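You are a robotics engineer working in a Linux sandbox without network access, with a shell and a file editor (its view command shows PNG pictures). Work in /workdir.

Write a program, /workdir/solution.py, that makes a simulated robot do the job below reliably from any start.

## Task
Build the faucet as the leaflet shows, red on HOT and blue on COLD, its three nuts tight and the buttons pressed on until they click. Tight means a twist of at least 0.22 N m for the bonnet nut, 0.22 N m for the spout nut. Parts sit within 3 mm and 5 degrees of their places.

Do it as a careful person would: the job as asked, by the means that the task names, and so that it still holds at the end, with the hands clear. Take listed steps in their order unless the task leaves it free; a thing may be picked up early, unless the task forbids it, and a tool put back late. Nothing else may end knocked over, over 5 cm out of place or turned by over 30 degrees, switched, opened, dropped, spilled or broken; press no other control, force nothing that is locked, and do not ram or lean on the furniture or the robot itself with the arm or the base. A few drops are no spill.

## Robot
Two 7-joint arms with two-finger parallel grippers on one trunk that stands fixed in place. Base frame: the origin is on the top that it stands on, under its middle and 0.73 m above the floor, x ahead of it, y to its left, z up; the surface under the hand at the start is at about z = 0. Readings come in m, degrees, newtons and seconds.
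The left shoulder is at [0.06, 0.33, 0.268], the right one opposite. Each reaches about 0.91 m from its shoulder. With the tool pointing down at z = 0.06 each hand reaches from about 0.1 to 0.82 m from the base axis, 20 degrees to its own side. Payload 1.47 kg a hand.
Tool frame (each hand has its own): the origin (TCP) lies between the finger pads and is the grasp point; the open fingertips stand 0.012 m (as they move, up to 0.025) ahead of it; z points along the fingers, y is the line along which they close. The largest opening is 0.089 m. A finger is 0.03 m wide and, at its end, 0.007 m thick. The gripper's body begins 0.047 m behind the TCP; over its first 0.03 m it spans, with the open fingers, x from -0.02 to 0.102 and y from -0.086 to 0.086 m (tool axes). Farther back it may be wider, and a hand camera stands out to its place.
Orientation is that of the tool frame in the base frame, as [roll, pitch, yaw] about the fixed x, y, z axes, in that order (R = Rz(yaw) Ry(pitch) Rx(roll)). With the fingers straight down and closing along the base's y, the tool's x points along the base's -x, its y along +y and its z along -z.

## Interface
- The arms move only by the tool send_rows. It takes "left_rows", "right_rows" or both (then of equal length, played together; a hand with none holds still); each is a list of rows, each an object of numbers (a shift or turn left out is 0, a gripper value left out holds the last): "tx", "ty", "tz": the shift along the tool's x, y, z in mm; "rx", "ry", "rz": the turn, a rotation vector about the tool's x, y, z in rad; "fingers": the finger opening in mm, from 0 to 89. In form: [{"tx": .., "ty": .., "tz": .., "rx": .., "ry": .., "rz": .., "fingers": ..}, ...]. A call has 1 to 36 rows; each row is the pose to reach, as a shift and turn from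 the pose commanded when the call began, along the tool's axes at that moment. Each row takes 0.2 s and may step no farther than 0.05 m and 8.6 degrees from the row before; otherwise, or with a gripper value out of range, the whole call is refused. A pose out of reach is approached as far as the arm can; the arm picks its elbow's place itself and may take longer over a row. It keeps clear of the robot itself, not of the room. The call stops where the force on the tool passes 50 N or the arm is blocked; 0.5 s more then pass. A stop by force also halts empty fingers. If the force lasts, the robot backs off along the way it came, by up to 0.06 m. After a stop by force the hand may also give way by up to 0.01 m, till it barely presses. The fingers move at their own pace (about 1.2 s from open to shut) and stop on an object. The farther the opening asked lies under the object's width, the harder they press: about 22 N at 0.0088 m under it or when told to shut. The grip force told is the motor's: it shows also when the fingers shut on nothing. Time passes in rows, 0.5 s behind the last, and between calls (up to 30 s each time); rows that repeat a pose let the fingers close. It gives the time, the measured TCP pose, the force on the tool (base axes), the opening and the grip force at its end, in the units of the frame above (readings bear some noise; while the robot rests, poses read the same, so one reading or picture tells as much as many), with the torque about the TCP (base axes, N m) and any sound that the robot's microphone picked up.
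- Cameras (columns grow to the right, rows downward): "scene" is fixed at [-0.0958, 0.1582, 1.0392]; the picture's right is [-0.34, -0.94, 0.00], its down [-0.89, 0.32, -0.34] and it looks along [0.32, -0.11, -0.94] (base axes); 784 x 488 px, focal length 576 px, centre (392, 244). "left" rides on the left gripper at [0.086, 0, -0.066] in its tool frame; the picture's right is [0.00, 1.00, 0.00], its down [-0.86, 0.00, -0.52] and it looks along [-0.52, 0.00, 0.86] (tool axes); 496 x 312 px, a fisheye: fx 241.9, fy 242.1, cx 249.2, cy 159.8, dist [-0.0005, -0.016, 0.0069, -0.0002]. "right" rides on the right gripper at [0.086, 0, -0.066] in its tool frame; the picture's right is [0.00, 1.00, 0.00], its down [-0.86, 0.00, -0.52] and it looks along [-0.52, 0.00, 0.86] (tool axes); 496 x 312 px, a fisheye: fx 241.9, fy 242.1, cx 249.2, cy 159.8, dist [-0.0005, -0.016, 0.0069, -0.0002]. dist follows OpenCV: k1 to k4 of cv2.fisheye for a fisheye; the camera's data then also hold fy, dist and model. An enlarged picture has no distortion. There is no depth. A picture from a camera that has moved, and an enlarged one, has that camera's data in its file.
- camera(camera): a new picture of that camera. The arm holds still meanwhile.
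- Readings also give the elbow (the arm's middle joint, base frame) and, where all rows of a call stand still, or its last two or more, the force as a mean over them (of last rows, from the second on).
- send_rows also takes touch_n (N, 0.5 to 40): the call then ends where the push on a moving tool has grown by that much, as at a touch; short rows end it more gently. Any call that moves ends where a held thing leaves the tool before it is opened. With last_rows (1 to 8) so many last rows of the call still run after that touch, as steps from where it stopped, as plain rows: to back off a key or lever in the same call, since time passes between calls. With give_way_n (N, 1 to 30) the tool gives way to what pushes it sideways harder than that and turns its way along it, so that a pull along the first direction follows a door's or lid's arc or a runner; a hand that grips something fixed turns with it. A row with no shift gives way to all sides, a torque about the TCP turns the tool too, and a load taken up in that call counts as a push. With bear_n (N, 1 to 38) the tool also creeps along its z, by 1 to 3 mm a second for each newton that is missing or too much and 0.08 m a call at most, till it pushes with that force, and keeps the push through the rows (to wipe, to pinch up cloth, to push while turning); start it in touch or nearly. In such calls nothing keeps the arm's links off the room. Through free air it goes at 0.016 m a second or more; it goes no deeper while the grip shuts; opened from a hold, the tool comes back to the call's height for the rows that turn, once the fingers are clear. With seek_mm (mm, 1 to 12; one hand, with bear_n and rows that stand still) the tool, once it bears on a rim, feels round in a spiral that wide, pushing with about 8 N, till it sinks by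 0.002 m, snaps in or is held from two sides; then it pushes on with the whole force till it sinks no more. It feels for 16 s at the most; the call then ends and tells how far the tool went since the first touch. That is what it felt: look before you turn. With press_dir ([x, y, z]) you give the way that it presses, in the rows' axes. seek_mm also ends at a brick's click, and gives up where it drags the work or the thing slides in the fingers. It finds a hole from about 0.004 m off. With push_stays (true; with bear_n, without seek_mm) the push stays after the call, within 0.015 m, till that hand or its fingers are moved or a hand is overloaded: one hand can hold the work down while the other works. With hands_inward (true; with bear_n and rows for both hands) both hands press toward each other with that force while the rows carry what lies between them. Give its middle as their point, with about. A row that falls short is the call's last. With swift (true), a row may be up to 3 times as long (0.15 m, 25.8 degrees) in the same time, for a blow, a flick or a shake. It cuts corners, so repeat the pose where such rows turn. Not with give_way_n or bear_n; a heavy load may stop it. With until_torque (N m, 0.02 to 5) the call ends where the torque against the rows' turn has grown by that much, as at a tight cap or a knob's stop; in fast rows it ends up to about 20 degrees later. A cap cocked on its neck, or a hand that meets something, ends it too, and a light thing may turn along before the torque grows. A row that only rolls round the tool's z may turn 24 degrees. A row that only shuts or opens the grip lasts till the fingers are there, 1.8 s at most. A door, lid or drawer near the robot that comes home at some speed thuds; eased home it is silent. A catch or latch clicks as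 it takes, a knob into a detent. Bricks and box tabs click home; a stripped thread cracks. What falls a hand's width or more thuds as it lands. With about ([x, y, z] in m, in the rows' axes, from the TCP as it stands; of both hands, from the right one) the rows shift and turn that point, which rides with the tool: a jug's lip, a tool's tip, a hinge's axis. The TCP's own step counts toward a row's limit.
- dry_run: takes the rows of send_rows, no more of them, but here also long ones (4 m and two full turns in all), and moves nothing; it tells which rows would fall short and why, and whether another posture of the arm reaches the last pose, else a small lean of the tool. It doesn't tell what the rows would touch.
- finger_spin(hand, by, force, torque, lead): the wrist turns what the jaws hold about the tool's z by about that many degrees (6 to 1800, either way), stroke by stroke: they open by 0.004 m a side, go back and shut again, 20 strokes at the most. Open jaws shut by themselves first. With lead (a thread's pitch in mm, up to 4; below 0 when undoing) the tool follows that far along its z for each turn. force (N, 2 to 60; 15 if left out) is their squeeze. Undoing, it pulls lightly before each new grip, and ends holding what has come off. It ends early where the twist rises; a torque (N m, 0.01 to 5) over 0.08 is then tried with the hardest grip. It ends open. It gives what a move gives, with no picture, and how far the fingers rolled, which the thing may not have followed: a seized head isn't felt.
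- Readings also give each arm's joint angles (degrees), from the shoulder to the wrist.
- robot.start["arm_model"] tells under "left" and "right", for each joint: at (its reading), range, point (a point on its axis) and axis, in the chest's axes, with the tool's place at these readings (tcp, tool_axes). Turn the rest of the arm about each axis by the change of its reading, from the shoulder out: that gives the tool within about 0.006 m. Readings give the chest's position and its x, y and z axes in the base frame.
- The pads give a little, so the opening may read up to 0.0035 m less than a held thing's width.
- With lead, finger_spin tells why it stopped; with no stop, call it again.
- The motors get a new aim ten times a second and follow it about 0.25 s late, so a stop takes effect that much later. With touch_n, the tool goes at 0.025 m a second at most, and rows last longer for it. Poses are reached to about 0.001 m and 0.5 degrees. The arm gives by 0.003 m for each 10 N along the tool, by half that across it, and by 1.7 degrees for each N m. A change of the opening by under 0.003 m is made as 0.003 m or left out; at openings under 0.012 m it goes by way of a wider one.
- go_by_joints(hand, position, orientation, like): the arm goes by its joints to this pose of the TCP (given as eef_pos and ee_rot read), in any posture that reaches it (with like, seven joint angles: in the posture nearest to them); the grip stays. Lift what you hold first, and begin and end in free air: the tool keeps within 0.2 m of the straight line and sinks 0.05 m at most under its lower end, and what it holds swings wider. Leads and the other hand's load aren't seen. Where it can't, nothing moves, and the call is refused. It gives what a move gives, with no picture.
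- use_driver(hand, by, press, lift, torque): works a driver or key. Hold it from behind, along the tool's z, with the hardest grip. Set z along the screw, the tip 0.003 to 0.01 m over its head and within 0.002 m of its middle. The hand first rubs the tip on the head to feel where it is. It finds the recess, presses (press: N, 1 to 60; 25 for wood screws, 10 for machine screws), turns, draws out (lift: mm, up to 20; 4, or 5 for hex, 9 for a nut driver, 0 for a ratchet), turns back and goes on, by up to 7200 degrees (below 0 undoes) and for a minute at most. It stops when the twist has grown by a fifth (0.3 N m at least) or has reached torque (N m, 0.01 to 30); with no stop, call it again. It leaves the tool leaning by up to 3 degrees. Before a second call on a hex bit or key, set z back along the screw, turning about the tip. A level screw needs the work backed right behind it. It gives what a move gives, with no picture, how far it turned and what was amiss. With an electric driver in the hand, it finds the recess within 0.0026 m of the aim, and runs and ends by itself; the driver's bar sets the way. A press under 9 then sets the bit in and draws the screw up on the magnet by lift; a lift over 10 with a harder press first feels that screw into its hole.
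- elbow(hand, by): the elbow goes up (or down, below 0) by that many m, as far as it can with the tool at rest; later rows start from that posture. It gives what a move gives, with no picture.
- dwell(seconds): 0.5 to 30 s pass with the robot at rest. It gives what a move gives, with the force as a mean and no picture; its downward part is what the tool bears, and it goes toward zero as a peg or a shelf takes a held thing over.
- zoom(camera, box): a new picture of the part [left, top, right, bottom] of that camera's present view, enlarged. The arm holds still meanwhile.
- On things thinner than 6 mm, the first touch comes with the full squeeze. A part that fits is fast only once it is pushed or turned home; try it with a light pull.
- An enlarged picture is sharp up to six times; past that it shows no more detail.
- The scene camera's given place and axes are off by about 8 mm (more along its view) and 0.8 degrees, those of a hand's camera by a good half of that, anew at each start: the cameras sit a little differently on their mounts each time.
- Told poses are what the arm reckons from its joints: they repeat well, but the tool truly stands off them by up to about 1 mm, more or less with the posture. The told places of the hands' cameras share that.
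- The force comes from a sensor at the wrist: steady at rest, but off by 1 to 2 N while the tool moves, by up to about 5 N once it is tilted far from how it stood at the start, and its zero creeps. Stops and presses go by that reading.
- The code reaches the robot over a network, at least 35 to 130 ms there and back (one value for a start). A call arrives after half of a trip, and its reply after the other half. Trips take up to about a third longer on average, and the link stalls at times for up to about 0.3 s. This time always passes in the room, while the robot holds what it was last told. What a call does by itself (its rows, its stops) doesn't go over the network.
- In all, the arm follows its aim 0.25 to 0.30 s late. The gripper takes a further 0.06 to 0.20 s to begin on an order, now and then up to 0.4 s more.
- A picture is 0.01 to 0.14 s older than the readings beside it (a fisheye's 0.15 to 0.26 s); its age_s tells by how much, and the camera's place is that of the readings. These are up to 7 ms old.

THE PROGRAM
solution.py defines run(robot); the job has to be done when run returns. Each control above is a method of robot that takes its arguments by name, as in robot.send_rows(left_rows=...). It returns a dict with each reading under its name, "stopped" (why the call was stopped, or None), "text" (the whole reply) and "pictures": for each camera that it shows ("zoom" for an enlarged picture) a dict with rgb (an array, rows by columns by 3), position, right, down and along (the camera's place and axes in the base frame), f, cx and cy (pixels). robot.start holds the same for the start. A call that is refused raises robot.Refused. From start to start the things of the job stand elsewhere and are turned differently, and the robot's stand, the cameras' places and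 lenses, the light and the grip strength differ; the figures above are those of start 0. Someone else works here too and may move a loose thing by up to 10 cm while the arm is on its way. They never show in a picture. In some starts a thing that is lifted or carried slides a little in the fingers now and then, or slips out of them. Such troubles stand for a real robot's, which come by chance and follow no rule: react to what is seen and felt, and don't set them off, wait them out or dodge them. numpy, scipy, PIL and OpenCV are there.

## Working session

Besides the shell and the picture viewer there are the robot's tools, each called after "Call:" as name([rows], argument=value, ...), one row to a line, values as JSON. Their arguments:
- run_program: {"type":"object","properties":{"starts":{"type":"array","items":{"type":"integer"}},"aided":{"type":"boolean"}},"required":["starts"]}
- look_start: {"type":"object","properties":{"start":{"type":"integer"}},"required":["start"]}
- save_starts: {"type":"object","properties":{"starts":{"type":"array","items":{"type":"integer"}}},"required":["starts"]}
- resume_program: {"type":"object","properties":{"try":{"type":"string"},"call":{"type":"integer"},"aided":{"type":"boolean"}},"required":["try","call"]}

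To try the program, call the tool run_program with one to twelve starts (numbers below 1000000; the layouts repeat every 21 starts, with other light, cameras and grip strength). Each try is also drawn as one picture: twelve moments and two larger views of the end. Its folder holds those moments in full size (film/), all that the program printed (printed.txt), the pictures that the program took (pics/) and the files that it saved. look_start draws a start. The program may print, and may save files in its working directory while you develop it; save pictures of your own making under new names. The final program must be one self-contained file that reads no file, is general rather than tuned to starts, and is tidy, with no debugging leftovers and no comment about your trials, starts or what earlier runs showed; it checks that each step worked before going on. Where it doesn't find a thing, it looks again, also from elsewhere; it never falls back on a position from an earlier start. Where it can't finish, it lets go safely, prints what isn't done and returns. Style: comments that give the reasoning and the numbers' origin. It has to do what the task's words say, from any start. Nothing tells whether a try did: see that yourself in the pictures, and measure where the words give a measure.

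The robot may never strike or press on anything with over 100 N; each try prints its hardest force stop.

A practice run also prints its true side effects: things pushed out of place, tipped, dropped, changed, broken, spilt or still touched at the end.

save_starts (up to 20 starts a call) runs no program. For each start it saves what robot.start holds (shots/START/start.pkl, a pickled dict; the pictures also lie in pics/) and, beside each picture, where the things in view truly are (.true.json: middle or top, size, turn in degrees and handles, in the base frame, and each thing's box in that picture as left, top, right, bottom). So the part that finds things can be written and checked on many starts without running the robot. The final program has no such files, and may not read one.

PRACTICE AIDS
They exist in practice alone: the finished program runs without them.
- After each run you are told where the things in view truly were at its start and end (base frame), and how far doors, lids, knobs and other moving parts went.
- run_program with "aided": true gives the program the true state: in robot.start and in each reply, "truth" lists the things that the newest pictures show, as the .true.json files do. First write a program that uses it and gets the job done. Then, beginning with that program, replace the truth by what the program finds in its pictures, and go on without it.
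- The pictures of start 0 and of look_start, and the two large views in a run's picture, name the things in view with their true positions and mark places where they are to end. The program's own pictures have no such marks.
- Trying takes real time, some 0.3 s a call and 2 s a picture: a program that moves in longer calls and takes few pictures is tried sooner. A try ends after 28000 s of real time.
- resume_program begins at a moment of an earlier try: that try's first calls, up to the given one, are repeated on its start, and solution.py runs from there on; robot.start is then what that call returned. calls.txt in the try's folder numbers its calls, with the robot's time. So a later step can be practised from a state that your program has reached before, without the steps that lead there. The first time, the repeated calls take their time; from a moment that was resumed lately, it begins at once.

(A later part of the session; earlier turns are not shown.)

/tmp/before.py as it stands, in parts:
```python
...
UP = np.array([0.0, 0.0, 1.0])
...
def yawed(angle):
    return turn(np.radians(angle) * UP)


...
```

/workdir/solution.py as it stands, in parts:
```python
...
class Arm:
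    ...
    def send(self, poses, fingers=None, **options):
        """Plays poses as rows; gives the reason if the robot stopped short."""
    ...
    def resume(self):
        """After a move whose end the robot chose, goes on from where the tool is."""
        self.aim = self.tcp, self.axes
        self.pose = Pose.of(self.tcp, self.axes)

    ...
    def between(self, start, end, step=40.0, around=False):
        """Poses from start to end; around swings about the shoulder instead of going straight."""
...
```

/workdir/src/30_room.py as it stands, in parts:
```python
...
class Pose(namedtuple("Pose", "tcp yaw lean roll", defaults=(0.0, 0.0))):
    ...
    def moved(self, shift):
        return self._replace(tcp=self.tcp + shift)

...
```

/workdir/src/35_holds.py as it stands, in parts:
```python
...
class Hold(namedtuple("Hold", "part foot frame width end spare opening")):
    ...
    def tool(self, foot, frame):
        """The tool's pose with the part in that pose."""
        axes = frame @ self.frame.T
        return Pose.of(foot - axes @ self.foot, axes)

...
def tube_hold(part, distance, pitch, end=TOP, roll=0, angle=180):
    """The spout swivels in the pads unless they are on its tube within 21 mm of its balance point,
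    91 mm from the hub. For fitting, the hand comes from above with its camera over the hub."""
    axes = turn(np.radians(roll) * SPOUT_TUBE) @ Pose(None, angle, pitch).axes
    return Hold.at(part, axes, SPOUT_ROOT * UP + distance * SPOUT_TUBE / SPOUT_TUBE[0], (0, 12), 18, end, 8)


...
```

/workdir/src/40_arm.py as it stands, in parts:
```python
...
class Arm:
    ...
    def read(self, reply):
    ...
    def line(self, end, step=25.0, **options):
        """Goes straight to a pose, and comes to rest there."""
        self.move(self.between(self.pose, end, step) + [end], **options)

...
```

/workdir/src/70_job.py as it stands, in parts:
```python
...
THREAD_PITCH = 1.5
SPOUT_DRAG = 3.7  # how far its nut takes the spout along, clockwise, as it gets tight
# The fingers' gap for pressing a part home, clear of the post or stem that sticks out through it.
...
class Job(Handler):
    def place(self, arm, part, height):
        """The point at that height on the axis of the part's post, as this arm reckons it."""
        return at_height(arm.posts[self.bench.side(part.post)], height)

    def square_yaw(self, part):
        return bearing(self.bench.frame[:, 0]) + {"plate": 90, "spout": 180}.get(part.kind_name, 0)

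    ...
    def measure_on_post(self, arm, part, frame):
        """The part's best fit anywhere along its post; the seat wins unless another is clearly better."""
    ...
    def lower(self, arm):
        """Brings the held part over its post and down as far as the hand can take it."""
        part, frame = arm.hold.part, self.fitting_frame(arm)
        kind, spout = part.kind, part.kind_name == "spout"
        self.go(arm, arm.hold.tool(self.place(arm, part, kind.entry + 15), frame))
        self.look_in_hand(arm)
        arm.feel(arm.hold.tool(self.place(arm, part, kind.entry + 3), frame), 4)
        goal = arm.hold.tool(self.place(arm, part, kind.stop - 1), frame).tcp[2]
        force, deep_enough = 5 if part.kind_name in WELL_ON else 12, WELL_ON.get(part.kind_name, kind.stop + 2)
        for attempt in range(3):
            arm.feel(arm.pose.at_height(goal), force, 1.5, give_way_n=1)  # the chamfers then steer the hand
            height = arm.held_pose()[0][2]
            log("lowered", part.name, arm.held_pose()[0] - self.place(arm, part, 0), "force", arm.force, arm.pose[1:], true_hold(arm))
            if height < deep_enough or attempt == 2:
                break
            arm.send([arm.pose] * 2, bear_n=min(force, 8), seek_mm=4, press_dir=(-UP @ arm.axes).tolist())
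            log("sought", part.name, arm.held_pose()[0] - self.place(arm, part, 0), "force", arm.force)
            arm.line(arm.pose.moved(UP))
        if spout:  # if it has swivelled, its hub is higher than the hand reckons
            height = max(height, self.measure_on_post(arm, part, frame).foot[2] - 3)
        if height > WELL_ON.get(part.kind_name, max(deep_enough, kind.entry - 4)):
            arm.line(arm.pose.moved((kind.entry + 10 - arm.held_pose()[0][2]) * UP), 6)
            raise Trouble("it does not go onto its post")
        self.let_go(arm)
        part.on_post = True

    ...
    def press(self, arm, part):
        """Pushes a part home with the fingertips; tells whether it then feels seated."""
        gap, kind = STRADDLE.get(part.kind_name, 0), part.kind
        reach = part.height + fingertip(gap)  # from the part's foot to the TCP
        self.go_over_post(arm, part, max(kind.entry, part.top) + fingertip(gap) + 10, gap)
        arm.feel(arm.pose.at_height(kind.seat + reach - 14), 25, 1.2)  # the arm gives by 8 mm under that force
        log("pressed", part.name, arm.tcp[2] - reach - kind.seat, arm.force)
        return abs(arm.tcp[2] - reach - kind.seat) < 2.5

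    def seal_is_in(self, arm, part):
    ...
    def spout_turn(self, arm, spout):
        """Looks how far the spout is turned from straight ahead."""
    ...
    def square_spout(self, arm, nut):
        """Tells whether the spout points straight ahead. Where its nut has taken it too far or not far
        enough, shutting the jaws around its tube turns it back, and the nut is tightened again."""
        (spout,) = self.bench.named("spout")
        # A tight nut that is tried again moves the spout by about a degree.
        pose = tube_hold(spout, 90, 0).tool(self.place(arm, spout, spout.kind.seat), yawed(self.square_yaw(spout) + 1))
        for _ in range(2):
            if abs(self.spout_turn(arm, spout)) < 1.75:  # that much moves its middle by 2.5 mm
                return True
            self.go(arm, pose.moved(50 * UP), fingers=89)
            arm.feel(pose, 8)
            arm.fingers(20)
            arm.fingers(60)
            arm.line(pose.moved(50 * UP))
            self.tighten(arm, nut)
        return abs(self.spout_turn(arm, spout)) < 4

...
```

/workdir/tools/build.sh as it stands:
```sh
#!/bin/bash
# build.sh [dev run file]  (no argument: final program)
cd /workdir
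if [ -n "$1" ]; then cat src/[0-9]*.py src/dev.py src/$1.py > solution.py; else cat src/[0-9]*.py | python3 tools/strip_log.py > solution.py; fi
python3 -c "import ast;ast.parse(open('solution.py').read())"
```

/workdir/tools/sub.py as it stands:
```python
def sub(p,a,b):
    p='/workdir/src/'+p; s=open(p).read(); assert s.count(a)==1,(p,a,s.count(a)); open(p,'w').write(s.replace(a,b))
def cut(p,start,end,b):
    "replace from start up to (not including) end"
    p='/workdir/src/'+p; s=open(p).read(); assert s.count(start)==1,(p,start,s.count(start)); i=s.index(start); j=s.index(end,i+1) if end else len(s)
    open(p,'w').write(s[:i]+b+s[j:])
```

```bash
cd /workdir; cp -r src old/src13_before; python3 - <<'E'
exec(open('tools/sub.py').read())
sub('70_job.py','''        if spout:  # if it has swivelled, its hub is higher than the hand reckons
            height = max(height, self.measure_on_post(arm, part, frame).foot[2] - 3)
''','''        if spout:  # if it has swivelled, its hub is higher than the hand reckons, or beside the post
            fit = self.measure_on_post(arm, part, frame)
            height = max(height, fit.foot[2] - 3 if fit.score > 0.25 else kind.entry)
''')
sub('70_job.py','''        return abs(arm.tcp[2] - reach - kind.seat) < 2.5
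''','''        seated = abs(arm.tcp[2] - reach - kind.seat) < 2.5
        arm.line(arm.pose.moved(20 * UP), 5)  # slowly, as the fingers have little play around a post
        return seated
''')
sub('70_job.py','SPOUT_DRAG = 3.7','SPOUT_DRAG = 3.3')
sub('70_job.py','''        # A tight nut that is tried again moves the spout by about a degree.
        pose = tube_hold(spout, 90, 0).tool(self.place(arm, spout, spout.kind.seat), yawed(self.square_yaw(spout) + 1))
        for _ in range(2):
            if abs(self.spout_turn(arm, spout)) < 1.75:  # that much moves its middle by 2.5 mm
                return True
''','''        for _ in range(2):
            turned = self.spout_turn(arm, spout)
            if abs(turned) < 1.25:  # that much moves its middle by 1.8 mm
                return True
            # The jaws' play leaves it a degree short, and a tight nut that is tried again drags it a little.
            frame = yawed(self.square_yaw(spout) + 0.4 - 1.2 * np.sign(turned))
            pose = tube_hold(spout, 90, 0).tool(self.place(arm, spout, spout.kind.seat), frame)
''')
E
sed -n 78,92p src/20_kit.py; grep -n -B8 -A2 "PRINT Trouble" runs/057_start236/log.txt | cut -c1-210
```

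```text
    "diverter": Kind(DIVERTER, "white", [(0, 0, 6.5, 34)], 0, 22, 14, (12.4, 12.4), 125, 103, 99),
    "seal": Kind(SEAL, "black", [(0, 0, 9.5, 14)], 0, 7, 6, (19, 19), 109.2, 102.2, 73),
    "ring": Kind(RING, "white", [(0, 0, 20, 8)], 0, 1.5, 6.5, (40, 40), 133, 77, 77),
    "cartridge": Kind(CARTRIDGE, None, [(0, 0, 9.7, 22), (0, 22, 13, 4), (0, 26, 4, 38)], 0,
                      38, 19, (8.5, 19.4), 109.2, 87, 87),
    "bonnet nut": Kind(BONNET_NUT, "brass", [(0, 0, 19.5, 17)], 0, 3, 13, (38.5, 38.5), 151, 108, 101.3),
    "spout": Kind(SPOUT, "chrome", [(0, 0, 19.5, 31), (174.5, 42, 12, 41)]
                  + [(x, SPOUT_RISE * x - 4, 10, 21) for x in range(28, 160, 12)], 360, 29, 0, (18, 18), 133, 85, 85),
    "shroud": Kind(SHROUD, "chrome", [(0, 0, 24, 50)], 0, 20, 26, (48, 48), 151, 77, 77),
    "spout nut": Kind(SPOUT_NUT, "chrome", [(0, 0, 19, 22)], 0, 8, 14, (37.5, 37.5), 133, 124, 117),
    "handle": Kind(HANDLE, "chrome", [(0, 0, 28, 16)], 90, 2.5, 13, (42, 42), 151, 127, 127),
    "button": Kind(BUTTON, None, [(0, 0, 8.5, 12)], 0, 3, 5, (17, 17), 151, 143.5, 143.5),
}
CAPS = "bonnet nut", "shroud", "spout nut", "handle"  # these go neither into a post nor all the way over it
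TOP, FOOT = 0, 1  # the ends of a part
70-[168 282s] elbow right 111.18 [ 58.5 -29.2  30.4 169.2  25.6  55.    5.8]
71-[171 286s] in hand hot seal 0.32 shift [-0.1 -0.8 -0.9] gap 16.40 
72-[173 290s] lowered hot seal [ -0.2   0.6 101.6] force [ 0.7  0.6 -0.3] (45.24 -15.90 0.39) 
73-[177 295s] bore 1.00 0.00 ()
74-[177 295s] ===== cold seal cpu 153.61
75-[178 295s] plan cold seal right ([106.  -95.   96.6] -15.00 -32.00 -0.00) end 0 pitch 32.00 11
76-[181 303s] look cold seal 0.78 [ 62.  -80.1   0.3] off [-0.6  3.3  0.3] yaw 0.00 0.00
77-[184 310s] gripped cold seal 13.30 25.50 [ 1.  -0.1  8.1]
78:[186 313s] PRINT Trouble with the cold seal: the fingers did not close on it
79-[186 313s] ===== cold seal cpu 155.36
80-[187 313s] dry right hand would fall short: row 28, 29, 30, 31, 32, 33, 34, 35, 36 (row 28: joint 7 at its end (1 is at the shoulder); short by 0.0 m and 21.0 degrees; another posture of the arm reaches the 
81-[188 313s] dry right hand would fall short: row 28, 29, 30, 31, 32, 33, 34, 35, 36 (row 28: the arm would meet the robot's body; short by 0.0 m and 19.0 degrees; another posture of the arm reaches the last p
82-[197 320s] inspect cold seal [ 62.  -80.1   0. ] 0.70 -> 0.67 [ 58.8 -50.2   9.2] tilt 89.52 ()
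83-[200 334s] elbow right -114.90 [ -2.9 -19.2 -46.2 104.1 -13.8  89.4 -77.3]
84-[201 334s] slide cold seal left ([ 67.5 -53.7  46.4] 180 48 0.00) [45.  0.  0.]
85-[204 342s] look cold seal 0.69 [ 63.6 -57.4   9.6] off [ 3.3 -0.3  0.1] yaw 11.58 11.50
86-[208 353s] slid 0.00 [ 46.7  -0.3 -15.2] [-0.1  0.1  0.1]
87-[211 357s] plan cold seal left ([112.1 -66.5 110.1] -78.42 0.00 -0.00) end 1 pitch 90.00 18
88-[214 363s] look cold seal 0.00 [107.8 -39.8   9.6] off [-2.4 17.9  0.1] yaw -0.59 11.58
89:[214 363s] PRINT Trouble with the cold seal: it is not where it was seen
90-[214 363s] ===== cold seal cpu 163.75
91-[223 372s] inspect cold seal [108.9 -50.8   0. ] 0.65 -> 0.63 [ 65.7 -49.7   8.7] tilt 90.00 ()
92-[234 392s] inspect cold seal [ 65.7 -49.7  -0.8] 0.68 -> 0.70 [ 63.8 -49.7   9.8] tilt 89.91 ()
93-[235 400s] elbow right 238.07 [ 71.9 -54.4  18.7 168.4  22.2  64.2 103.5]
94-[238 409s] elbow right -219.03 [-15.7 -15.9 -37.3 104.3  -9.4  88.4 -81.6]
95-[239 409s] slide cold seal left ([ 71.2 -46.3  46.4] 180 48 0.00) [45.  0.  0.]
96-[242 416s] look cold seal 0.45 [ 65.3 -42.8   9.5] off [ 2.7 -0.  -0. ] yaw -166.40 -169.74
97-[246 428s] slid 0.00 [ 44.9  -0.2 -13.2] [0.4 0.5 0.5]
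98-[249 432s] plan cold seal left ([115.7 -48.9 108. ] -166.40 0.00 0.00) end None pitch 90.00 9
99-[252 436s] look cold seal 0.00 [ 97.2 -46.7   9.5] off [-12.9  -3.6  -0. ] yaw -177.34 -166.40
100:[252 436s] PRINT Trouble with the cold seal: it is not where it was seen
101-[252 436s] ===== cold seal cpu 174.30
102-[264 455s] inspect cold seal [111.8 -49.9   0. ] 0.65 -> 0.60 [ 68.3 -48.5   8.9] tilt 89.69 ()
--
218-[550 1285s] lowered hot handle [  0.6  -0.3 126.7] force [0.4 0.1 1.4] (-44.80 -0.10 -0.00) 
219-[552 1287s] elbow left -43.71 [ 18.3 -21.2  23.7 149.6  10.8  50.5 -11.3]
220-[555 1288s] on post hot handle 0.58 [-0.   0.3 -0.7] best (0.58 [311.7 103.1 126.3]) yaw -0.04 ()
221-[555 1288s] ===== cold handle cpu 198.20
222-[556 1288s] plan cold handle left ([402.2 135.2 106.8] 0.29 -16.00 -0.00) end 0 pitch 16.00 11
223-[559 1293s] look cold handle 0.61 [383.5 133.6  -0.3] off [ 2.5 -1.4 -0.3] yaw 44.97 45.29
224-[562 1300s] gripped cold handle 27.60 21.90 [-3.7  1.2 14.8]
225-[564 1304s] short [ 0.5 -0.7  6.1] [  3.8   7.3  22.7 129.7   4.8  58.   24.2]
226:[565 1305s] PRINT Trouble with the cold handle: the fingers did not close on it
227-[565 1305s] ===== cold handle cpu 199.15
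228-[574 1321s] inspect cold handle [383.5 133.6   0. ] 0.60 -> 0.72 [388.5 133.2   6.8] tilt 1.62 ()
--
238-[599 1366s] look hot button 0.89 [ 320.7 -325.6   -0.1] off [ 0.4 -0.7 -0.1] yaw 0.00 0.00
239-[602 1373s] gripped hot button 16.70 25.90 [ 0.7  0.3 -0.5]
240-[606 1380s] in hand hot button 0.77 shift [-1.3  0.5  1.5] gap 16.70 
241-[608 1383s] lowered hot button [  0.4  -0.2 144.3] force [ 1.6 -1.2  3.8] (134.90 -0.00 0.00) 
242-[613 1393s]    reply (heard: snap)
243-[613 1393s] pressed hot button -2.78 [-3.2 -7.1 19.5]
244-[615 1394s] short [-0.   0.2  7.8] [ 46.8   8.6  13.8 115.   -2.5  56.6 -73.1]
245-[616 1395s] short [0.5 0.2 4.6] [ 46.8   8.8  13.9 114.1  -2.3  58.  -73.2]
246:[616 1395s] PRINT Trouble with the hot button: the arm fell short of its goal
247-[616 1395s] ===== hot button cpu 213.17
248-[619 1402s] pressed hot button -2.78 [-5.  -7.8 18.9]
```

```bash
cd /workdir; python3 - <<'E'
exec(open('tools/sub.py').read())
sub('70_job.py','''        arm.line(arm.pose.moved(20 * UP), 5)  # slowly, as the fingers have little play around a post
''','''        arm.send(arm.between(arm.pose, arm.pose.moved(20 * UP), 5))  # slowly, with so little play around the post
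        arm.resume()  # a push that lasted has left the commanded pose lower than the tool was
''')
E
sed -n 248,256p runs/057_start236/log.txt | cut -c1-200; sed -n 102,135p runs/057_start236/log.txt | cut -c1-180; cat tools/strip_log.py; tools/build.sh; wc solution.py; grep -n "log(\|keep(\|keep_all\|truth\|open(\|pickle" solution.py | head; awk 'length>120' solution.py | wc -l; python3 -m pyflakes solution.py 2>&1 | head
```

```text
[619 1402s] pressed hot button -2.78 [-5.  -7.8 18.9]
[621 1403s] short [0.4 0.6 7.7] [ 46.5   8.8  14.2 114.8  -2.6  57.  -73.1]
[624 1405s] on post hot button 0.77 [ 0.6 -0.2  0.7] best (0.77 [309.9 103.  144.2]) yaw 59.90 ()
[624 1405s] ===== cold button cpu 213.26
[625 1405s] dry right hand would fall short: row 25, 26, 27, 28, 29, 30, 31, 32, 33 (row 25: joint 2, 7 at its end (1 is at the shoulder); short by 0.003 m and 35.0 degrees; another posture of the arm
[629 1416s] plan cold button left ([ 338.5 -181.8  101.7] -75.00 -8.00 -0.00) end 0 pitch 8.00 6
[632 1424s] look cold button 0.91 [ 338.4 -173.3    0.1] off [ 2.4 -0.9  0.1] yaw 0.00 0.00
[635 1430s] gripped cold button 16.70 25.90 [0.2 0.2 0.1]
[639 1435s] in hand cold button 0.59 shift [ 0.1 -0.2  0.4] gap 16.70 
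[264 455s] inspect cold seal [111.8 -49.9   0. ] 0.65 -> 0.60 [ 68.3 -48.5   8.9] tilt 89.69 ()
[265 458s] elbow right 132.48 [ 53.7 -39.5  13.2 160.6  12.7  62.9  27.6]
[274 465s] inspect cold seal [ 68.3 -48.5  -0.6] 0.68 -> 0.64 [ 68.8 -48.4   9.1] tilt 89.97 ()
[277 475s] elbow right -151.68 [ -5.2 -18.  -44.6 103.9 -12.6  89.3 -78.4]
[278 475s] plan cold seal left ([ 98.1 -59.9 110.6] -80.97 -0.00 -15.00) end 0 pitch 90.00 2
[281 482s] look cold seal 0.68 [ 70.  -42.8   9.7] off [ 2.3 -1.4  0.2] yaw -170.96 -170.97
[284 489s] gripped cold seal 16.40 26.10 [ 0.1  0.5 -0.1]
[290 501s] meet cold seal ([328.2  17.7 297.6] 87.62 -44.84 -6.39) ([326.7 -27.1 312.3] 2.38 6.39 44.84) 1
[293 508s] elbow right -48.13 [ 19.2 -47.1  -6.9 137.5  38.7  75.2   6. ]
[297 511s] met cold seal 0.47 off [-2.5 -0.3 -0.4] 3.00 
[300 516s] felt 0.02 2.50 [ 0.4  0.6 -0.7] [0.6 0.3 0.3]
[301 518s] gripped cold seal 16.40 25.20 [ 0.2  0.7 -0.5]
[302 518s] passed [ 0.2  0.7 -0.5] [0.2 0.  0.6]
[305 524s] elbow left 116.81 [ 35.1 -49.4 -13.5 142.5  31.4  64.6 103.3]
[308 531s] elbow left 175.79 [ -9.2 -18.2 -41.7 104.7 -12.2  88.9 -79.2]
[313 541s] meet cold seal ([330. -25. 280.] 90.00 90.00 0.00) ([330.   26.  279.9] 0.00 0.00 -90.00) 0
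[316 549s] elbow left 85.31 [ 20.5 -21.7 -41.1 158.6  66.8  90.9 -50.1]
[320 552s] met cold seal 0.54 off [ 2.9 -2.  -3. ] 8.04 
[323 558s] felt -0.13 3.50 [0.8 0.1 1.1] [ 0.1  1.2 -1. ]
[324 559s] gripped cold seal 18.90 25.90 [1.  0.1 1. ]
[325 560s] passed [1.  0.1 1. ] [ 0.6  1.4 -0.8]
[328 565s] elbow right -85.46 [  22.4  -21.8  -40.7  159.    68.8   89.5 -140.1]
[332 575s] elbow left 44.85 [ 36.9 -24.  -18.9 165.6 110.1  70.4 -58.6]
[335 581s] in hand cold seal 0.33 shift [ 0.1  1.8 -0.7] gap 16.40 
[337 585s] lowered cold seal [  0.9  -1.4 101.9] force [ 1.3 -2.2  1.3] (-44.90 0.60 -0.20) 
[341 589s] bore 1.00 0.00 ()
[341 589s] ===== hot cartridge cpu 180.71
[342 589s] plan hot cartridge left ([192.1 177.7 150.9] -45.00 -24.00 -0.00) end 0 pitch 24.00 17
[345 594s] look hot cartridge 0.79 [165.4 206.8   5. ] off [0.4 2.  0. ] yaw 0.00 0.00
[348 601s] gripped hot cartridge 8.70 25.60 [ 0.2  0.4 -0.3]
[350 604s] elbow left -93.90 [ 40.4 -30.3   8.2 165.6   5.   68.4  -1.1]
[353 607s] in hand hot cartridge 0.69 shift [ 0.  -0.2  0. ] gap 8.70 
[355 613s] lowered hot cartridge [-0.  -0.1 86.5] force [-0.3  0.4  1.1] (-44.92 -24.00 0.09) 
[360 617s] on post hot cartridge 0.86 [ 0.7 -0.7  1. ] best (0.86 [312.4 102.   88.1]) yaw 0.06 ()
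import sys,re
out=[l for l in sys.stdin.read().split('\n') if not re.match(r'\s*(log|log_reply|keep|keep_scene|keep_all|dev_\w+)\(',l)]
sys.stdout.write('\n'.join(out))
  2309  16059 126116 solution.py
160:        new, old = (cv2.GaussianBlur(np.log(np.float32(rgb) + 20), (0, 0), 1.0) for rgb in (self.rgb, old))
185:    image = cv2.GaussianBlur(np.log(np.float32(rgb) + 20), (0, 0), blur)
1312:        def in_the_open(fit, view):
1330:        matches = [match for match in scan(views, model.hub(), [(LEVEL, offset)], spots, 19) if in_the_open(*match)]
0
python3.13: No module named pyflakes
```

```bash
cd /workdir; cp -r src old/src13; cp solution.py old/solution_final13.py
sed -n 1,70p solution.py; grep -n "def press" -A12 solution.py
```

```text
"""Builds the two-handle faucet in the order of its leaflet.

Lengths are in mm and angles in degrees, unless a name or comment says otherwise.
"""
from collections import namedtuple
from copy import copy
from functools import lru_cache
from itertools import compress, islice, product

import cv2
import numpy as np
from scipy import ndimage
from scipy.linalg import block_diag
from scipy.optimize import least_squares
from scipy.spatial.transform import Rotation

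UP = np.array([0.0, 0.0, 1.0])


class Trouble(Exception):
    """A step did not work out; the text says what was seen or felt."""


def unit(v):
    return v / np.linalg.norm(v, axis=-1, keepdims=True)


def wrap(angle, period=360.0):
    return (angle + period / 2) % period - period / 2


def heading(angle):
    a = np.radians(angle)
    return np.stack([np.cos(a), np.sin(a), 0 * a], -1)


def bearing(v):
    return np.degrees(np.arctan2(v[..., 1], v[..., 0]))


def flat(v):
    """Horizontal length of a vector."""
    return np.hypot(v[..., 0], v[..., 1])


def at_height(point, z):
    return np.array([point[0], point[1], z], float)


def turn(rotvec):
    return cv2.Rodrigues(np.array(rotvec, float))[0]


def yawed(angle):
    return turn(np.radians(angle) * UP)


def angle_between(a, b):
    return np.degrees(np.arccos(np.clip(a @ b, -1, 1)))


def sight_lines(points, eye, steps):
    """For each point, the points that many mm nearer to the eye."""
    return points[:, None] + steps[:, None] * unit(eye - points)[:, None]


def frame_around(axis):
    """Columns: two directions across the axis, then the axis."""
    first = unit(np.cross([0.0, 1.0, 0.0] if abs(axis[1]) < 0.9 else [1.0, 0.0, 0.0], axis))
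    return np.column_stack([first, np.cross(axis, first), axis])
2165:    def press(self, arm, part):
2166-        """Pushes a part home with the fingertips; tells whether it then feels seated."""
2167-        gap, kind = STRADDLE.get(part.kind_name, 0), part.kind
2168-        reach = part.height + fingertip(gap)  # from the part's foot to the TCP
2169-        self.go_over_post(arm, part, max(kind.entry, part.top) + fingertip(gap) + 10, gap)
2170-        arm.feel(arm.pose.at_height(kind.seat + reach - 14), 25, 1.2)  # the arm gives by 8 mm under that force
2171-        seated = abs(arm.tcp[2] - reach - kind.seat) < 2.5
2172-        arm.send(arm.between(arm.pose, arm.pose.moved(20 * UP), 5))  # slowly, with so little play around the post
2173-        arm.resume()  # a push that lasted has left the commanded pose lower than the tool was
2174-        return seated
2175-
2176-    def seal_is_in(self, arm, part):
2177-        """Straight down its bore, a seal that lies flat is a black ring around the brass floor."""
```

Call:
run_program(starts=[242,243,244,245,246,247,248,250,251,252])

```text
start 242: the program ran to its end; ended at 1389 s after 616 calls; force stops 0; side effects: none; picture: runs/058_start242/film.png
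truly, at the start (base frame, m): cover plate middle [0.233, -0.071, 0.007], turned -87.0 degrees; valve seal middle [0.157, -0.131, 0.007], turned -82.0 degrees; hot cartridge middle [0.196, 0.134, 0.037], turned -87.0 degrees; valve shroud middle [0.333, -0.258, 0.025], turned -101.0 degrees; cross handle middle [0.466, 0.142, 0.008], turned -90.0 degrees; valve seal middle [0.275, -0.288, 0.007], turned -81.0 degrees; cold cartridge middle [0.19, 0.233, 0.037], turned -87.0 degrees; valve shroud middle [0.318, -0.368, 0.025], turned -108.0 degrees; cross handle middle [0.441, 0.244, 0.008], turned -29.0 degrees; spray diverter middle [0.193, 0.184, 0.022], turned -87.0 degrees; bearing ring middle [0.562, -0.313, 0.004], turned -78.0 degrees; swivel spout middle [0.427, 0.359, 0.056], turned -108.0 degrees; bonnet nut middle [0.311, 0.15, 0.009], turned -107.0 degrees; hot button middle [0.45, -0.351, 0.006], turned -106.0 degrees; bonnet nut middle [0.263, 0.221, 0.009], turned -71.0 degrees; cold button middle [0.473, -0.172, 0.006], turned -73.0 degrees
truly, at the end (base frame, m): cover plate middle [0.359, -0.05, 0.07], turned -90.0 degrees; valve seal middle [0.361, 0.052, 0.08], turned -30.0 degrees; hot cartridge middle [0.36, 0.052, 0.119], turned -72.0 degrees; valve shroud middle [0.36, 0.052, 0.102], turned -66.0 degrees; cross handle middle [0.36, -0.152, 0.135], turned 180.0 degrees; valve seal middle [0.361, -0.152, 0.08], turned -64.0 degrees; cold cartridge middle [0.36, -0.152, 0.119], turned -114.0 degrees; valve shroud middle [0.36, -0.152, 0.102], turned -3.0 degrees; cross handle middle [0.36, 0.052, 0.135], turned -90.0 degrees; spray diverter middle [0.36, -0.05, 0.116], turned -87.0 degrees; bearing ring middle [0.36, -0.05, 0.081], turned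 -34.0 degrees; swivel spout middle [0.278, -0.05, 0.127], turned -90.0 degrees; bonnet nut middle [0.36, -0.152, 0.109], turned -142.0 degrees; hot button middle [0.36, 0.052, 0.149], turned -1.0 degrees; bonnet nut middle [0.36, 0.052, 0.109], turned -105.0 degrees; cold button middle [0.36, -0.152, 0.151], turned 2.0 degrees
Trouble with the hot seal: the fingers did not close on it
Trouble with the spout nut: it slipped out of the fingers
The faucet is built.

start 243: the program ran to its end; ended at 1166 s after 535 calls; force stops 0; side effects: none; picture: runs/058_start243/film.png
truly, at the start (base frame, m): cover plate middle [0.228, -0.184, 0.007], turned -86.0 degrees; valve seal middle [0.198, -0.347, 0.007], turned -79.0 degrees; hot cartridge middle [0.168, 0.026, 0.037], turned -57.0 degrees; valve shroud middle [0.337, -0.352, 0.025], turned -73.0 degrees; cross handle middle [0.426, 0.059, 0.008], turned -82.0 degrees; valve seal middle [0.166, -0.393, 0.007], turned -90.0 degrees; cold cartridge middle [0.113, 0.109, 0.037], turned -57.0 degrees; valve shroud middle [0.304, -0.439, 0.025], turned -74.0 degrees; cross handle middle [0.43, 0.154, 0.008], turned -46.0 degrees; spray diverter middle [0.141, 0.067, 0.022], turned -57.0 degrees; bearing ring middle [0.468, -0.428, 0.004], turned -72.0 degrees; swivel spout middle [0.227, 0.246, 0.056], turned -80.0 degrees; bonnet nut middle [0.325, 0.05, 0.009], turned -82.0 degrees; hot button middle [0.375, -0.427, 0.006], turned -89.0 degrees; bonnet nut middle [0.309, 0.131, 0.009], turned -117.0 degrees; cold button middle [0.482, -0.333, 0.006], turned -96.0 degrees
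truly, at the end (base frame, m): cover plate middle [0.36, -0.149, 0.07], turned -90.0 degrees; valve seal middle [0.36, -0.048, 0.08], turned 13.0 degrees; hot cartridge middle [0.36, -0.048, 0.119], turned -87.0 degrees; valve shroud middle [0.361, -0.048, 0.102], turned 14.0 degrees; cross handle middle [0.361, -0.048, 0.135], turned -90.0 degrees; valve seal middle [0.36, -0.252, 0.08], turned 26.0 degrees; cold cartridge middle [0.36, -0.252, 0.119], turned -41.0 degrees; valve shroud middle [0.359, -0.252, 0.102], turned 31.0 degrees; cross handle middle [0.36, -0.252, 0.135], turned -90.0 degrees; spray diverter middle [0.36, -0.151, 0.116], turned -42.0 degrees; bearing ring middle [0.36, -0.15, 0.081], turned 30.0 degrees; swivel spout middle [0.277, -0.15, 0.127], turned -91.0 degrees; bonnet nut middle [0.36, -0.252, 0.109], turned -116.0 degrees; hot button middle [0.36, -0.048, 0.151], turned 16.0 degrees; bonnet nut middle [0.36, -0.048, 0.109], turned -151.0 degrees; cold button middle [0.36, -0.252, 0.149], turned -35.0 degrees
The faucet is built.

start 244: the program ran to its end; ended at 1384 s after 639 calls; force stops 0; side effects: none; picture: runs/058_start244/film.png
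truly, at the start (base frame, m): cover plate middle [0.242, -0.062, 0.007], turned -107.0 degrees; valve seal middle [0.147, -0.175, 0.007], turned -79.0 degrees; hot cartridge middle [0.175, 0.118, 0.037], turned -120.0 degrees; valve shroud middle [0.324, -0.255, 0.025], turned -124.0 degrees; cross handle middle [0.367, 0.142, 0.008], turned -88.0 degrees; valve seal middle [0.308, -0.351, 0.007], turned -111.0 degrees; cold cartridge middle [0.225, 0.205, 0.037], turned -120.0 degrees; valve shroud middle [0.184, -0.25, 0.025], turned -105.0 degrees; cross handle middle [0.395, 0.25, 0.008], turned -46.0 degrees; spray diverter middle [0.2, 0.162, 0.022], turned -120.0 degrees; bearing ring middle [0.498, -0.37, 0.004], turned -89.0 degrees; swivel spout middle [0.278, 0.375, 0.056], turned -80.0 degrees; bonnet nut middle [0.3, 0.153, 0.009], turned -98.0 degrees; hot button middle [0.516, -0.279, 0.006], turned -90.0 degrees; bonnet nut middle [0.302, 0.217, 0.009], turned -76.0 degrees; cold button middle [0.385, -0.304, 0.006], turned -85.0 degrees
truly, at the end (base frame, m): cover plate middle [0.36, -0.05, 0.07], turned -90.0 degrees; valve seal middle [0.36, 0.052, 0.08], turned 64.0 degrees; hot cartridge middle [0.36, 0.052, 0.119], turned -104.0 degrees; valve shroud middle [0.36, 0.052, 0.102], turned -89.0 degrees; cross handle middle [0.36, -0.152, 0.135], turned -89.0 degrees; valve seal middle [0.36, -0.152, 0.08], turned 0.0 degrees; cold cartridge middle [0.36, -0.152, 0.119], turned -145.0 degrees; valve shroud middle [0.359, -0.152, 0.102], turned -90.0 degrees; cross handle middle [0.36, 0.052, 0.135], turned -89.0 degrees; spray diverter middle [0.36, -0.05, 0.116], turned -137.0 degrees; bearing ring middle [0.36, -0.05, 0.081], turned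 29.0 degrees; swivel spout middle [0.278, -0.052, 0.127], turned -89.0 degrees; bonnet nut middle [0.36, -0.152, 0.109], turned -134.0 degrees; hot button middle [0.36, 0.052, 0.149], turned -45.0 degrees; bonnet nut middle [0.36, 0.052, 0.109], turned -111.0 degrees; cold button middle [0.36, -0.152, 0.149], turned -38.0 degrees
Trouble with the hot seal: it slipped out of the fingers
Trouble with the cold seal: the fingers did not close on it
The faucet is built.

start 245: the program ran to its end; ended at 3188 s after 1037 calls; force stops 0; side effects: none; picture: runs/058_start245/film.png
truly, at the start (base frame, m): cover plate middle [0.226, 0.063, 0.007], turned -71.0 degrees; valve seal middle [0.252, -0.138, 0.007], turned -63.0 degrees; hot cartridge middle [0.257, 0.249, 0.037], turned -83.0 degrees; valve shroud middle [0.317, -0.137, 0.025], turned -83.0 degrees; cross handle middle [0.453, 0.168, 0.008], turned -61.0 degrees; valve seal middle [0.162, -0.105, 0.007], turned -73.0 degrees; cold cartridge middle [0.244, 0.348, 0.037], turned -83.0 degrees; valve shroud middle [0.338, -0.217, 0.025], turned -58.0 degrees; cross handle middle [0.449, 0.294, 0.008], turned -30.0 degrees; spray diverter middle [0.25, 0.298, 0.022], turned -83.0 degrees; bearing ring middle [0.56, -0.216, 0.004], turned -122.0 degrees; swivel spout middle [0.22, 0.459, 0.056], turned -65.0 degrees; bonnet nut middle [0.325, 0.255, 0.009], turned -90.0 degrees; hot button middle [0.43, -0.249, 0.006], turned -104.0 degrees; bonnet nut middle [0.321, 0.348, 0.009], turned -92.0 degrees; cold button middle [0.531, -0.101, 0.006], turned -94.0 degrees
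truly, at the end (base frame, m): cover plate middle [0.36, 0.05, 0.07], turned -90.0 degrees; valve seal middle [0.36, -0.052, 0.08], turned -67.0 degrees; hot cartridge middle [0.36, 0.152, 0.119], turned -97.0 degrees; valve shroud middle [0.36, -0.052, 0.102], turned -77.0 degrees; cross handle middle [0.36, -0.052, 0.135], turned 90.0 degrees; valve seal middle [0.36, 0.152, 0.08], turned -51.0 degrees; cold cartridge middle [0.36, -0.052, 0.119], turned -127.0 degrees; valve shroud middle [0.36, 0.152, 0.102], turned -23.0 degrees; cross handle middle [0.36, 0.151, 0.135], turned -89.0 degrees; spray diverter middle [0.36, 0.051, 0.116], turned -126.0 degrees; bearing ring middle [0.36, 0.05, 0.081], turned -24.0 degrees; swivel spout middle [0.277, 0.05, 0.127], turned -90.0 degrees; bonnet nut middle [0.36, -0.052, 0.109], turned -142.0 degrees; hot button middle [0.36, 0.152, 0.149], turned -57.0 degrees; bonnet nut middle [0.36, 0.152, 0.109], turned -146.0 degrees; cold button middle [0.36, -0.052, 0.149], turned -80.0 degrees
Trouble with the ring: the fingers did not close on it
Trouble with the spout: it is nowhere to be seen
The faucet is built.

start 246: the program ran to its end; ended at 1234 s after 524 calls; force stops 0; side effects: none; picture: runs/058_start246/film.png
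truly, at the start (base frame, m): cover plate middle [0.241, -0.075, 0.007], turned -87.0 degrees; valve seal middle [0.167, -0.19, 0.007], turned -62.0 degrees; hot cartridge middle [0.177, 0.111, 0.037], turned -74.0 degrees; valve shroud middle [0.313, -0.27, 0.025], turned -78.0 degrees; cross handle middle [0.394, 0.153, 0.008], turned -77.0 degrees; valve seal middle [0.245, -0.3, 0.007], turned -123.0 degrees; cold cartridge middle [0.149, 0.207, 0.037], turned -74.0 degrees; valve shroud middle [0.302, -0.375, 0.025], turned -86.0 degrees; cross handle middle [0.403, 0.243, 0.008], turned -35.0 degrees; spray diverter middle [0.163, 0.159, 0.022], turned -74.0 degrees; bearing ring middle [0.537, -0.248, 0.004], turned -121.0 degrees; swivel spout middle [0.331, 0.377, 0.056], turned -63.0 degrees; bonnet nut middle [0.261, 0.184, 0.009], turned -86.0 degrees; hot button middle [0.371, -0.374, 0.006], turned -74.0 degrees; bonnet nut middle [0.318, 0.258, 0.009], turned -90.0 degrees; cold button middle [0.396, -0.245, 0.006], turned -90.0 degrees
truly, at the end (base frame, m): cover plate middle [0.36, -0.049, 0.07], turned -90.0 degrees; valve seal middle [0.361, 0.052, 0.08], turned -61.0 degrees; hot cartridge middle [0.36, 0.052, 0.119], turned -59.0 degrees; valve shroud middle [0.36, 0.052, 0.102], turned -48.0 degrees; cross handle middle [0.36, -0.152, 0.135], turned 179.0 degrees; valve seal middle [0.361, -0.152, 0.08], turned -82.0 degrees; cold cartridge middle [0.36, -0.152, 0.119], turned -74.0 degrees; valve shroud middle [0.36, -0.151, 0.102], turned 34.0 degrees; cross handle middle [0.36, 0.051, 0.135], turned -90.0 degrees; spray diverter middle [0.36, -0.05, 0.116], turned -61.0 degrees; bearing ring middle [0.36, -0.05, 0.081], turned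 12.0 degrees; swivel spout middle [0.278, -0.05, 0.127], turned -91.0 degrees; bonnet nut middle [0.36, -0.152, 0.109], turned -124.0 degrees; hot button middle [0.36, 0.052, 0.149], turned 46.0 degrees; bonnet nut middle [0.36, 0.052, 0.109], turned -139.0 degrees; cold button middle [0.36, -0.152, 0.149], turned -75.0 degrees
Trouble with the hot shroud: the fingers did not close on it
The faucet is built.

start 247: the program ran to its end; ended at 1117 s after 512 calls; force stops 3, the hardest at 62 N; side effects: none; picture: runs/058_start247/film.png
truly, at the start (base frame, m): cover plate middle [0.251, -0.031, 0.007], turned -85.0 degrees; valve seal middle [0.245, -0.246, 0.007], turned -124.0 degrees; hot cartridge middle [0.143, 0.008, 0.037], turned -73.0 degrees; valve shroud middle [0.304, -0.264, 0.025], turned -99.0 degrees; cross handle middle [0.465, 0.147, 0.008], turned -106.0 degrees; valve seal middle [0.13, -0.254, 0.007], turned -57.0 degrees; cold cartridge middle [0.114, 0.104, 0.037], turned -73.0 degrees; valve shroud middle [0.246, -0.366, 0.025], turned -93.0 degrees; cross handle middle [0.395, 0.268, 0.008], turned -67.0 degrees; spray diverter middle [0.128, 0.056, 0.022], turned -73.0 degrees; bearing ring middle [0.512, -0.35, 0.004], turned -79.0 degrees; swivel spout middle [0.278, 0.369, 0.056], turned -80.0 degrees; bonnet nut middle [0.321, 0.174, 0.009], turned -86.0 degrees; hot button middle [0.433, -0.345, 0.006], turned -74.0 degrees; bonnet nut middle [0.217, 0.244, 0.009], turned -62.0 degrees; cold button middle [0.461, -0.18, 0.006], turned -64.0 degrees
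truly, at the end (base frame, m): cover plate middle [0.36, -0.05, 0.07], turned -90.0 degrees; valve seal middle [0.36, 0.051, 0.08], turned -85.0 degrees; hot cartridge middle [0.36, 0.053, 0.119], turned -99.0 degrees; valve shroud middle [0.36, 0.052, 0.102], turned -64.0 degrees; cross handle middle [0.465, 0.147, 0.008], turned -106.0 degrees; valve seal middle [0.361, -0.152, 0.08], turned -36.0 degrees; cold cartridge middle [0.36, -0.152, 0.119], turned -54.0 degrees; valve shroud middle [0.36, -0.152, 0.102], turned -69.0 degrees; cross handle middle [0.395, 0.268, 0.008], turned -67.0 degrees; spray diverter middle [0.359, -0.05, 0.116], turned -49.0 degrees; bearing ring middle [0.36, -0.05, 0.081], turned 122.0 degrees; swivel spout middle [0.276, -0.05, 0.125], turned -90.0 degrees; bonnet nut middle [0.36, -0.152, 0.109], turned -178.0 degrees; hot button middle [0.433, -0.345, 0.006], turned -74.0 degrees; bonnet nut middle [0.36, 0.052, 0.109], turned -92.0 degrees; cold button middle [0.461, -0.18, 0.006], turned -64.0 degrees
Trouble with the cold seal: the fingers did not close on it
Trouble with the ring: the fingers did not close on it
Trouble with the spout nut: it does not get tight
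Trouble with the spout nut: the arm fell short of its goal
Trouble with the spout nut: the arm fell short of its goal
Trouble with the spout nut: stopped in row 2 (right hand): the force on the tool passed its limit at 59 N (the readings are from after the stop); the commanded pose is now the measured one
Trouble with the spout nut: the arm fell short of its goal
Trouble with the spout nut: the arm fell short of its goal
Trouble with the spout nut: stopped in row 2 (right hand): the force on the tool passed its limit at 57 N (the readings are from after the stop); the commanded pose is now the measured one
Trouble with the spout nut: the arm fell short of its goal
Trouble with the spout nut: the arm fell short of its goal
Trouble with the spout nut: stopped in row 2 (right hand): the force on the tool passed its limit at 62 N (the readings are from after the stop); the commanded pose is now the measured one
Giving up: 10 attempts at the spout nut have failed
Not done: spout nut, hot handle, cold handle, hot button, cold button

start 248: the program ran to its end; ended at 1332 s after 536 calls; force stops 0; side effects: none; picture: runs/058_start248/film.png
truly, at the start (base frame, m): cover plate middle [0.244, -0.085, 0.007], turned -113.0 degrees; valve seal middle [0.118, -0.145, 0.007], turned -103.0 degrees; hot cartridge middle [0.25, 0.155, 0.037], turned -62.0 degrees; valve shroud middle [0.44, -0.119, 0.025], turned -121.0 degrees; cross handle middle [0.408, 0.157, 0.008], turned -77.0 degrees; valve seal middle [0.356, -0.299, 0.007], turned -113.0 degrees; cold cartridge middle [0.203, 0.243, 0.037], turned -62.0 degrees; valve shroud middle [0.179, -0.27, 0.025], turned -110.0 degrees; cross handle middle [0.352, 0.247, 0.008], turned -46.0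 degrees; spray diverter middle [0.227, 0.199, 0.022], turned -62.0 degrees; bearing ring middle [0.577, -0.252, 0.004], turned -87.0 degrees; swivel spout middle [0.356, 0.361, 0.056], turned -95.0 degrees; bonnet nut middle [0.251, 0.086, 0.009], turned -86.0 degrees; hot button middle [0.351, -0.363, 0.006], turned -89.0 degrees; bonnet nut middle [0.325, 0.152, 0.009], turned -111.0 degrees; cold button middle [0.42, -0.282, 0.006], turned -97.0 degrees
truly, at the end (base frame, m): cover plate middle [0.36, -0.05, 0.07], turned -90.0 degrees; valve seal middle [0.359, 0.052, 0.08], turned -118.0 degrees; hot cartridge middle [0.36, 0.052, 0.119], turned -62.0 degrees; valve shroud middle [0.36, 0.052, 0.102], turned -151.0 degrees; cross handle middle [0.36, 0.053, 0.135], turned -90.0 degrees; valve seal middle [0.359, -0.152, 0.08], turned -61.0 degrees; cold cartridge middle [0.361, -0.152, 0.119], turned -87.0 degrees; valve shroud middle [0.36, -0.152, 0.102], turned -95.0 degrees; cross handle middle [0.36, -0.152, 0.135], turned -91.0 degrees; spray diverter middle [0.36, -0.05, 0.116], turned -75.0 degrees; bearing ring middle [0.36, -0.05, 0.081], turned 16.0 degrees; swivel spout middle [0.278, -0.051, 0.127], turned -89.0 degrees; bonnet nut middle [0.36, 0.052, 0.109], turned -107.0 degrees; hot button middle [0.361, 0.052, 0.151], turned 31.0 degrees; bonnet nut middle [0.36, -0.152, 0.109], turned -151.0 degrees; cold button middle [0.361, -0.152, 0.151], turned -67.0 degrees
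Trouble with the spout: it slipped out of the fingers
Trouble with the spout: it is not where it was seen
Trouble with the spout nut: it slipped out of the fingers
The faucet is built.

start 250: the program ran to its end; ended at 1292 s after 575 calls; force stops 0; side effects: none; picture: runs/058_start250/film.png
truly, at the start (base frame, m): cover plate middle [0.197, 0.021, 0.007], turned -75.0 degrees; valve seal middle [0.189, -0.139, 0.007], turned -105.0 degrees; hot cartridge middle [0.044, 0.095, 0.037], turned -116.0 degrees; valve shroud middle [0.265, -0.201, 0.025], turned -81.0 degrees; cross handle middle [0.406, 0.159, 0.008], turned -58.0 degrees; valve seal middle [0.097, -0.235, 0.007], turned -107.0 degrees; cold cartridge middle [0.088, 0.184, 0.037], turned -116.0 degrees; valve shroud middle [0.119, -0.16, 0.025], turned -73.0 degrees; cross handle middle [0.405, 0.263, 0.008], turned -19.0 degrees; spray diverter middle [0.066, 0.139, 0.022], turned -116.0 degrees; bearing ring middle [0.38, -0.343, 0.004], turned -58.0 degrees; swivel spout middle [0.398, 0.423, 0.056], turned -88.0 degrees; bonnet nut middle [0.258, 0.197, 0.009], turned -94.0 degrees; hot button middle [0.422, -0.194, 0.006], turned -85.0 degrees; bonnet nut middle [0.226, 0.283, 0.009], turned -81.0 degrees; cold button middle [0.338, -0.197, 0.006], turned -115.0 degrees
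truly, at the end (base frame, m): cover plate middle [0.31, 0.0, 0.07], turned -90.0 degrees; valve seal middle [0.309, 0.102, 0.08], turned -95.0 degrees; hot cartridge middle [0.31, 0.102, 0.119], turned -11.0 degrees; valve shroud middle [0.31, -0.102, 0.102], turned -66.0 degrees; cross handle middle [0.31, -0.102, 0.135], turned -91.0 degrees; valve seal middle [0.31, -0.102, 0.08], turned 127.0 degrees; cold cartridge middle [0.31, -0.102, 0.119], turned -96.0 degrees; valve shroud middle [0.309, 0.102, 0.102], turned -73.0 degrees; cross handle middle [0.31, 0.102, 0.135], turned -90.0 degrees; spray diverter middle [0.31, 0.0, 0.116], turned -102.0 degrees; bearing ring middle [0.31, 0.0, 0.081], turned 60.0 degrees; swivel spout middle [0.228, -0.001, 0.127], turned -89.0 degrees; bonnet nut middle [0.31, 0.102, 0.109], turned -124.0 degrees; hot button middle [0.31, 0.102, 0.149], turned -46.0 degrees; bonnet nut middle [0.31, -0.102, 0.109], turned -154.0 degrees; cold button middle [0.31, -0.102, 0.149], turned -99.0 degrees
Trouble with the plate: it slipped out of the fingers
Trouble with the plate: stopped in row 2 (left hand): the held thing left the tool; the commanded pose is now the measured one
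Trouble with the cold seal: it slipped out of the fingers
The faucet is built.

start 251: the program ran to its end; ended at 1337 s after 590 calls; force stops 0; side effects: none; picture: runs/058_start251/film.png
truly, at the start (base frame, m): cover plate middle [0.164, 0.018, 0.007], turned -82.0 degrees; valve seal middle [0.245, -0.112, 0.007], turned -90.0 degrees; hot cartridge middle [0.185, 0.201, 0.037], turned -83.0 degrees; valve shroud middle [0.269, -0.221, 0.025], turned -91.0 degrees; cross handle middle [0.437, 0.175, 0.008], turned -98.0 degrees; valve seal middle [0.175, -0.274, 0.007], turned -114.0 degrees; cold cartridge middle [0.174, 0.301, 0.037], turned -83.0 degrees; valve shroud middle [0.266, -0.329, 0.025], turned -77.0 degrees; cross handle middle [0.383, 0.295, 0.008], turned -5.0 degrees; spray diverter middle [0.18, 0.251, 0.022], turned -83.0 degrees; bearing ring middle [0.367, -0.333, 0.004], turned -62.0 degrees; swivel spout middle [0.326, 0.426, 0.056], turned -89.0 degrees; bonnet nut middle [0.251, 0.195, 0.009], turned -81.0 degrees; hot button middle [0.393, -0.24, 0.006], turned -77.0 degrees; bonnet nut middle [0.264, 0.296, 0.009], turned -76.0 degrees; cold button middle [0.393, -0.188, 0.006], turned -58.0 degrees
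truly, at the end (base frame, m): cover plate middle [0.31, 0.001, 0.07], turned -90.0 degrees; valve seal middle [0.309, -0.102, 0.08], turned 148.0 degrees; hot cartridge middle [0.31, 0.101, 0.119], turned -84.0 degrees; valve shroud middle [0.31, 0.102, 0.102], turned -62.0 degrees; cross handle middle [0.31, 0.101, 0.135], turned -90.0 degrees; valve seal middle [0.309, 0.102, 0.08], turned -13.0 degrees; cold cartridge middle [0.31, -0.102, 0.119], turned -129.0 degrees; valve shroud middle [0.31, -0.102, 0.102], turned -43.0 degrees; cross handle middle [0.31, -0.102, 0.135], turned -90.0 degrees; spray diverter middle [0.311, 0.0, 0.116], turned -97.0 degrees; bearing ring middle [0.31, 0.0, 0.081], turned 92.0 degrees; swivel spout middle [0.228, -0.001, 0.127], turned -89.0 degrees; bonnet nut middle [0.31, -0.102, 0.109], turned -129.0 degrees; hot button middle [0.31, 0.101, 0.149], turned -34.0 degrees; bonnet nut middle [0.31, 0.102, 0.109], turned -125.0 degrees; cold button middle [0.31, -0.102, 0.149], turned -28.0 degrees
Trouble with the cold handle: it slipped out of the fingers
The faucet is built.

start 252: the program ran to its end; ended at 1235 s after 531 calls; force stops 0; side effects: none; picture: runs/058_start252/film.png
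truly, at the start (base frame, m): cover plate middle [0.233, -0.082, 0.007], turned -91.0 degrees; valve seal middle [0.166, -0.141, 0.007], turned -103.0 degrees; hot cartridge middle [0.175, 0.144, 0.037], turned -93.0 degrees; valve shroud middle [0.323, -0.246, 0.025], turned -92.0 degrees; cross handle middle [0.406, 0.142, 0.008], turned -70.0 degrees; valve seal middle [0.246, -0.347, 0.007], turned -120.0 degrees; cold cartridge middle [0.18, 0.244, 0.037], turned -93.0 degrees; valve shroud middle [0.332, -0.381, 0.025], turned -93.0 degrees; cross handle middle [0.383, 0.272, 0.008], turned -47.0 degrees; spray diverter middle [0.177, 0.194, 0.022], turned -93.0 degrees; bearing ring middle [0.52, -0.258, 0.004], turned -72.0 degrees; swivel spout middle [0.395, 0.381, 0.056], turned -101.0 degrees; bonnet nut middle [0.251, 0.164, 0.009], turned -97.0 degrees; hot button middle [0.389, -0.373, 0.006], turned -124.0 degrees; bonnet nut middle [0.315, 0.174, 0.009], turned -68.0 degrees; cold button middle [0.398, -0.217, 0.006], turned -121.0 degrees
truly, at the end (base frame, m): cover plate middle [0.36, -0.05, 0.07], turned -90.0 degrees; valve seal middle [0.36, 0.051, 0.08], turned -111.0 degrees; hot cartridge middle [0.36, 0.052, 0.119], turned -77.0 degrees; valve shroud middle [0.36, 0.052, 0.102], turned 13.0 degrees; cross handle middle [0.36, -0.153, 0.135], turned -180.0 degrees; valve seal middle [0.359, -0.153, 0.08], turned -92.0 degrees; cold cartridge middle [0.36, -0.152, 0.119], turned -119.0 degrees; valve shroud middle [0.359, -0.152, 0.102], turned 12.0 degrees; cross handle middle [0.361, 0.052, 0.135], turned -90.0 degrees; spray diverter middle [0.359, -0.05, 0.116], turned -92.0 degrees; bearing ring middle [0.36, -0.051, 0.081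], turned -177.0 degrees; swivel spout middle [0.278, -0.051, 0.127], turned -89.0 degrees; bonnet nut middle [0.36, 0.052, 0.109], turned -137.0 degrees; hot button middle [0.36, 0.052, 0.151], turned -20.0 degrees; bonnet nut middle [0.36, -0.152, 0.109], turned -110.0 degrees; cold button middle [0.359, -0.153, 0.151], turned 15.0 degrees
Trouble with the ring: it slipped out of the fingers
The faucet is built.
```

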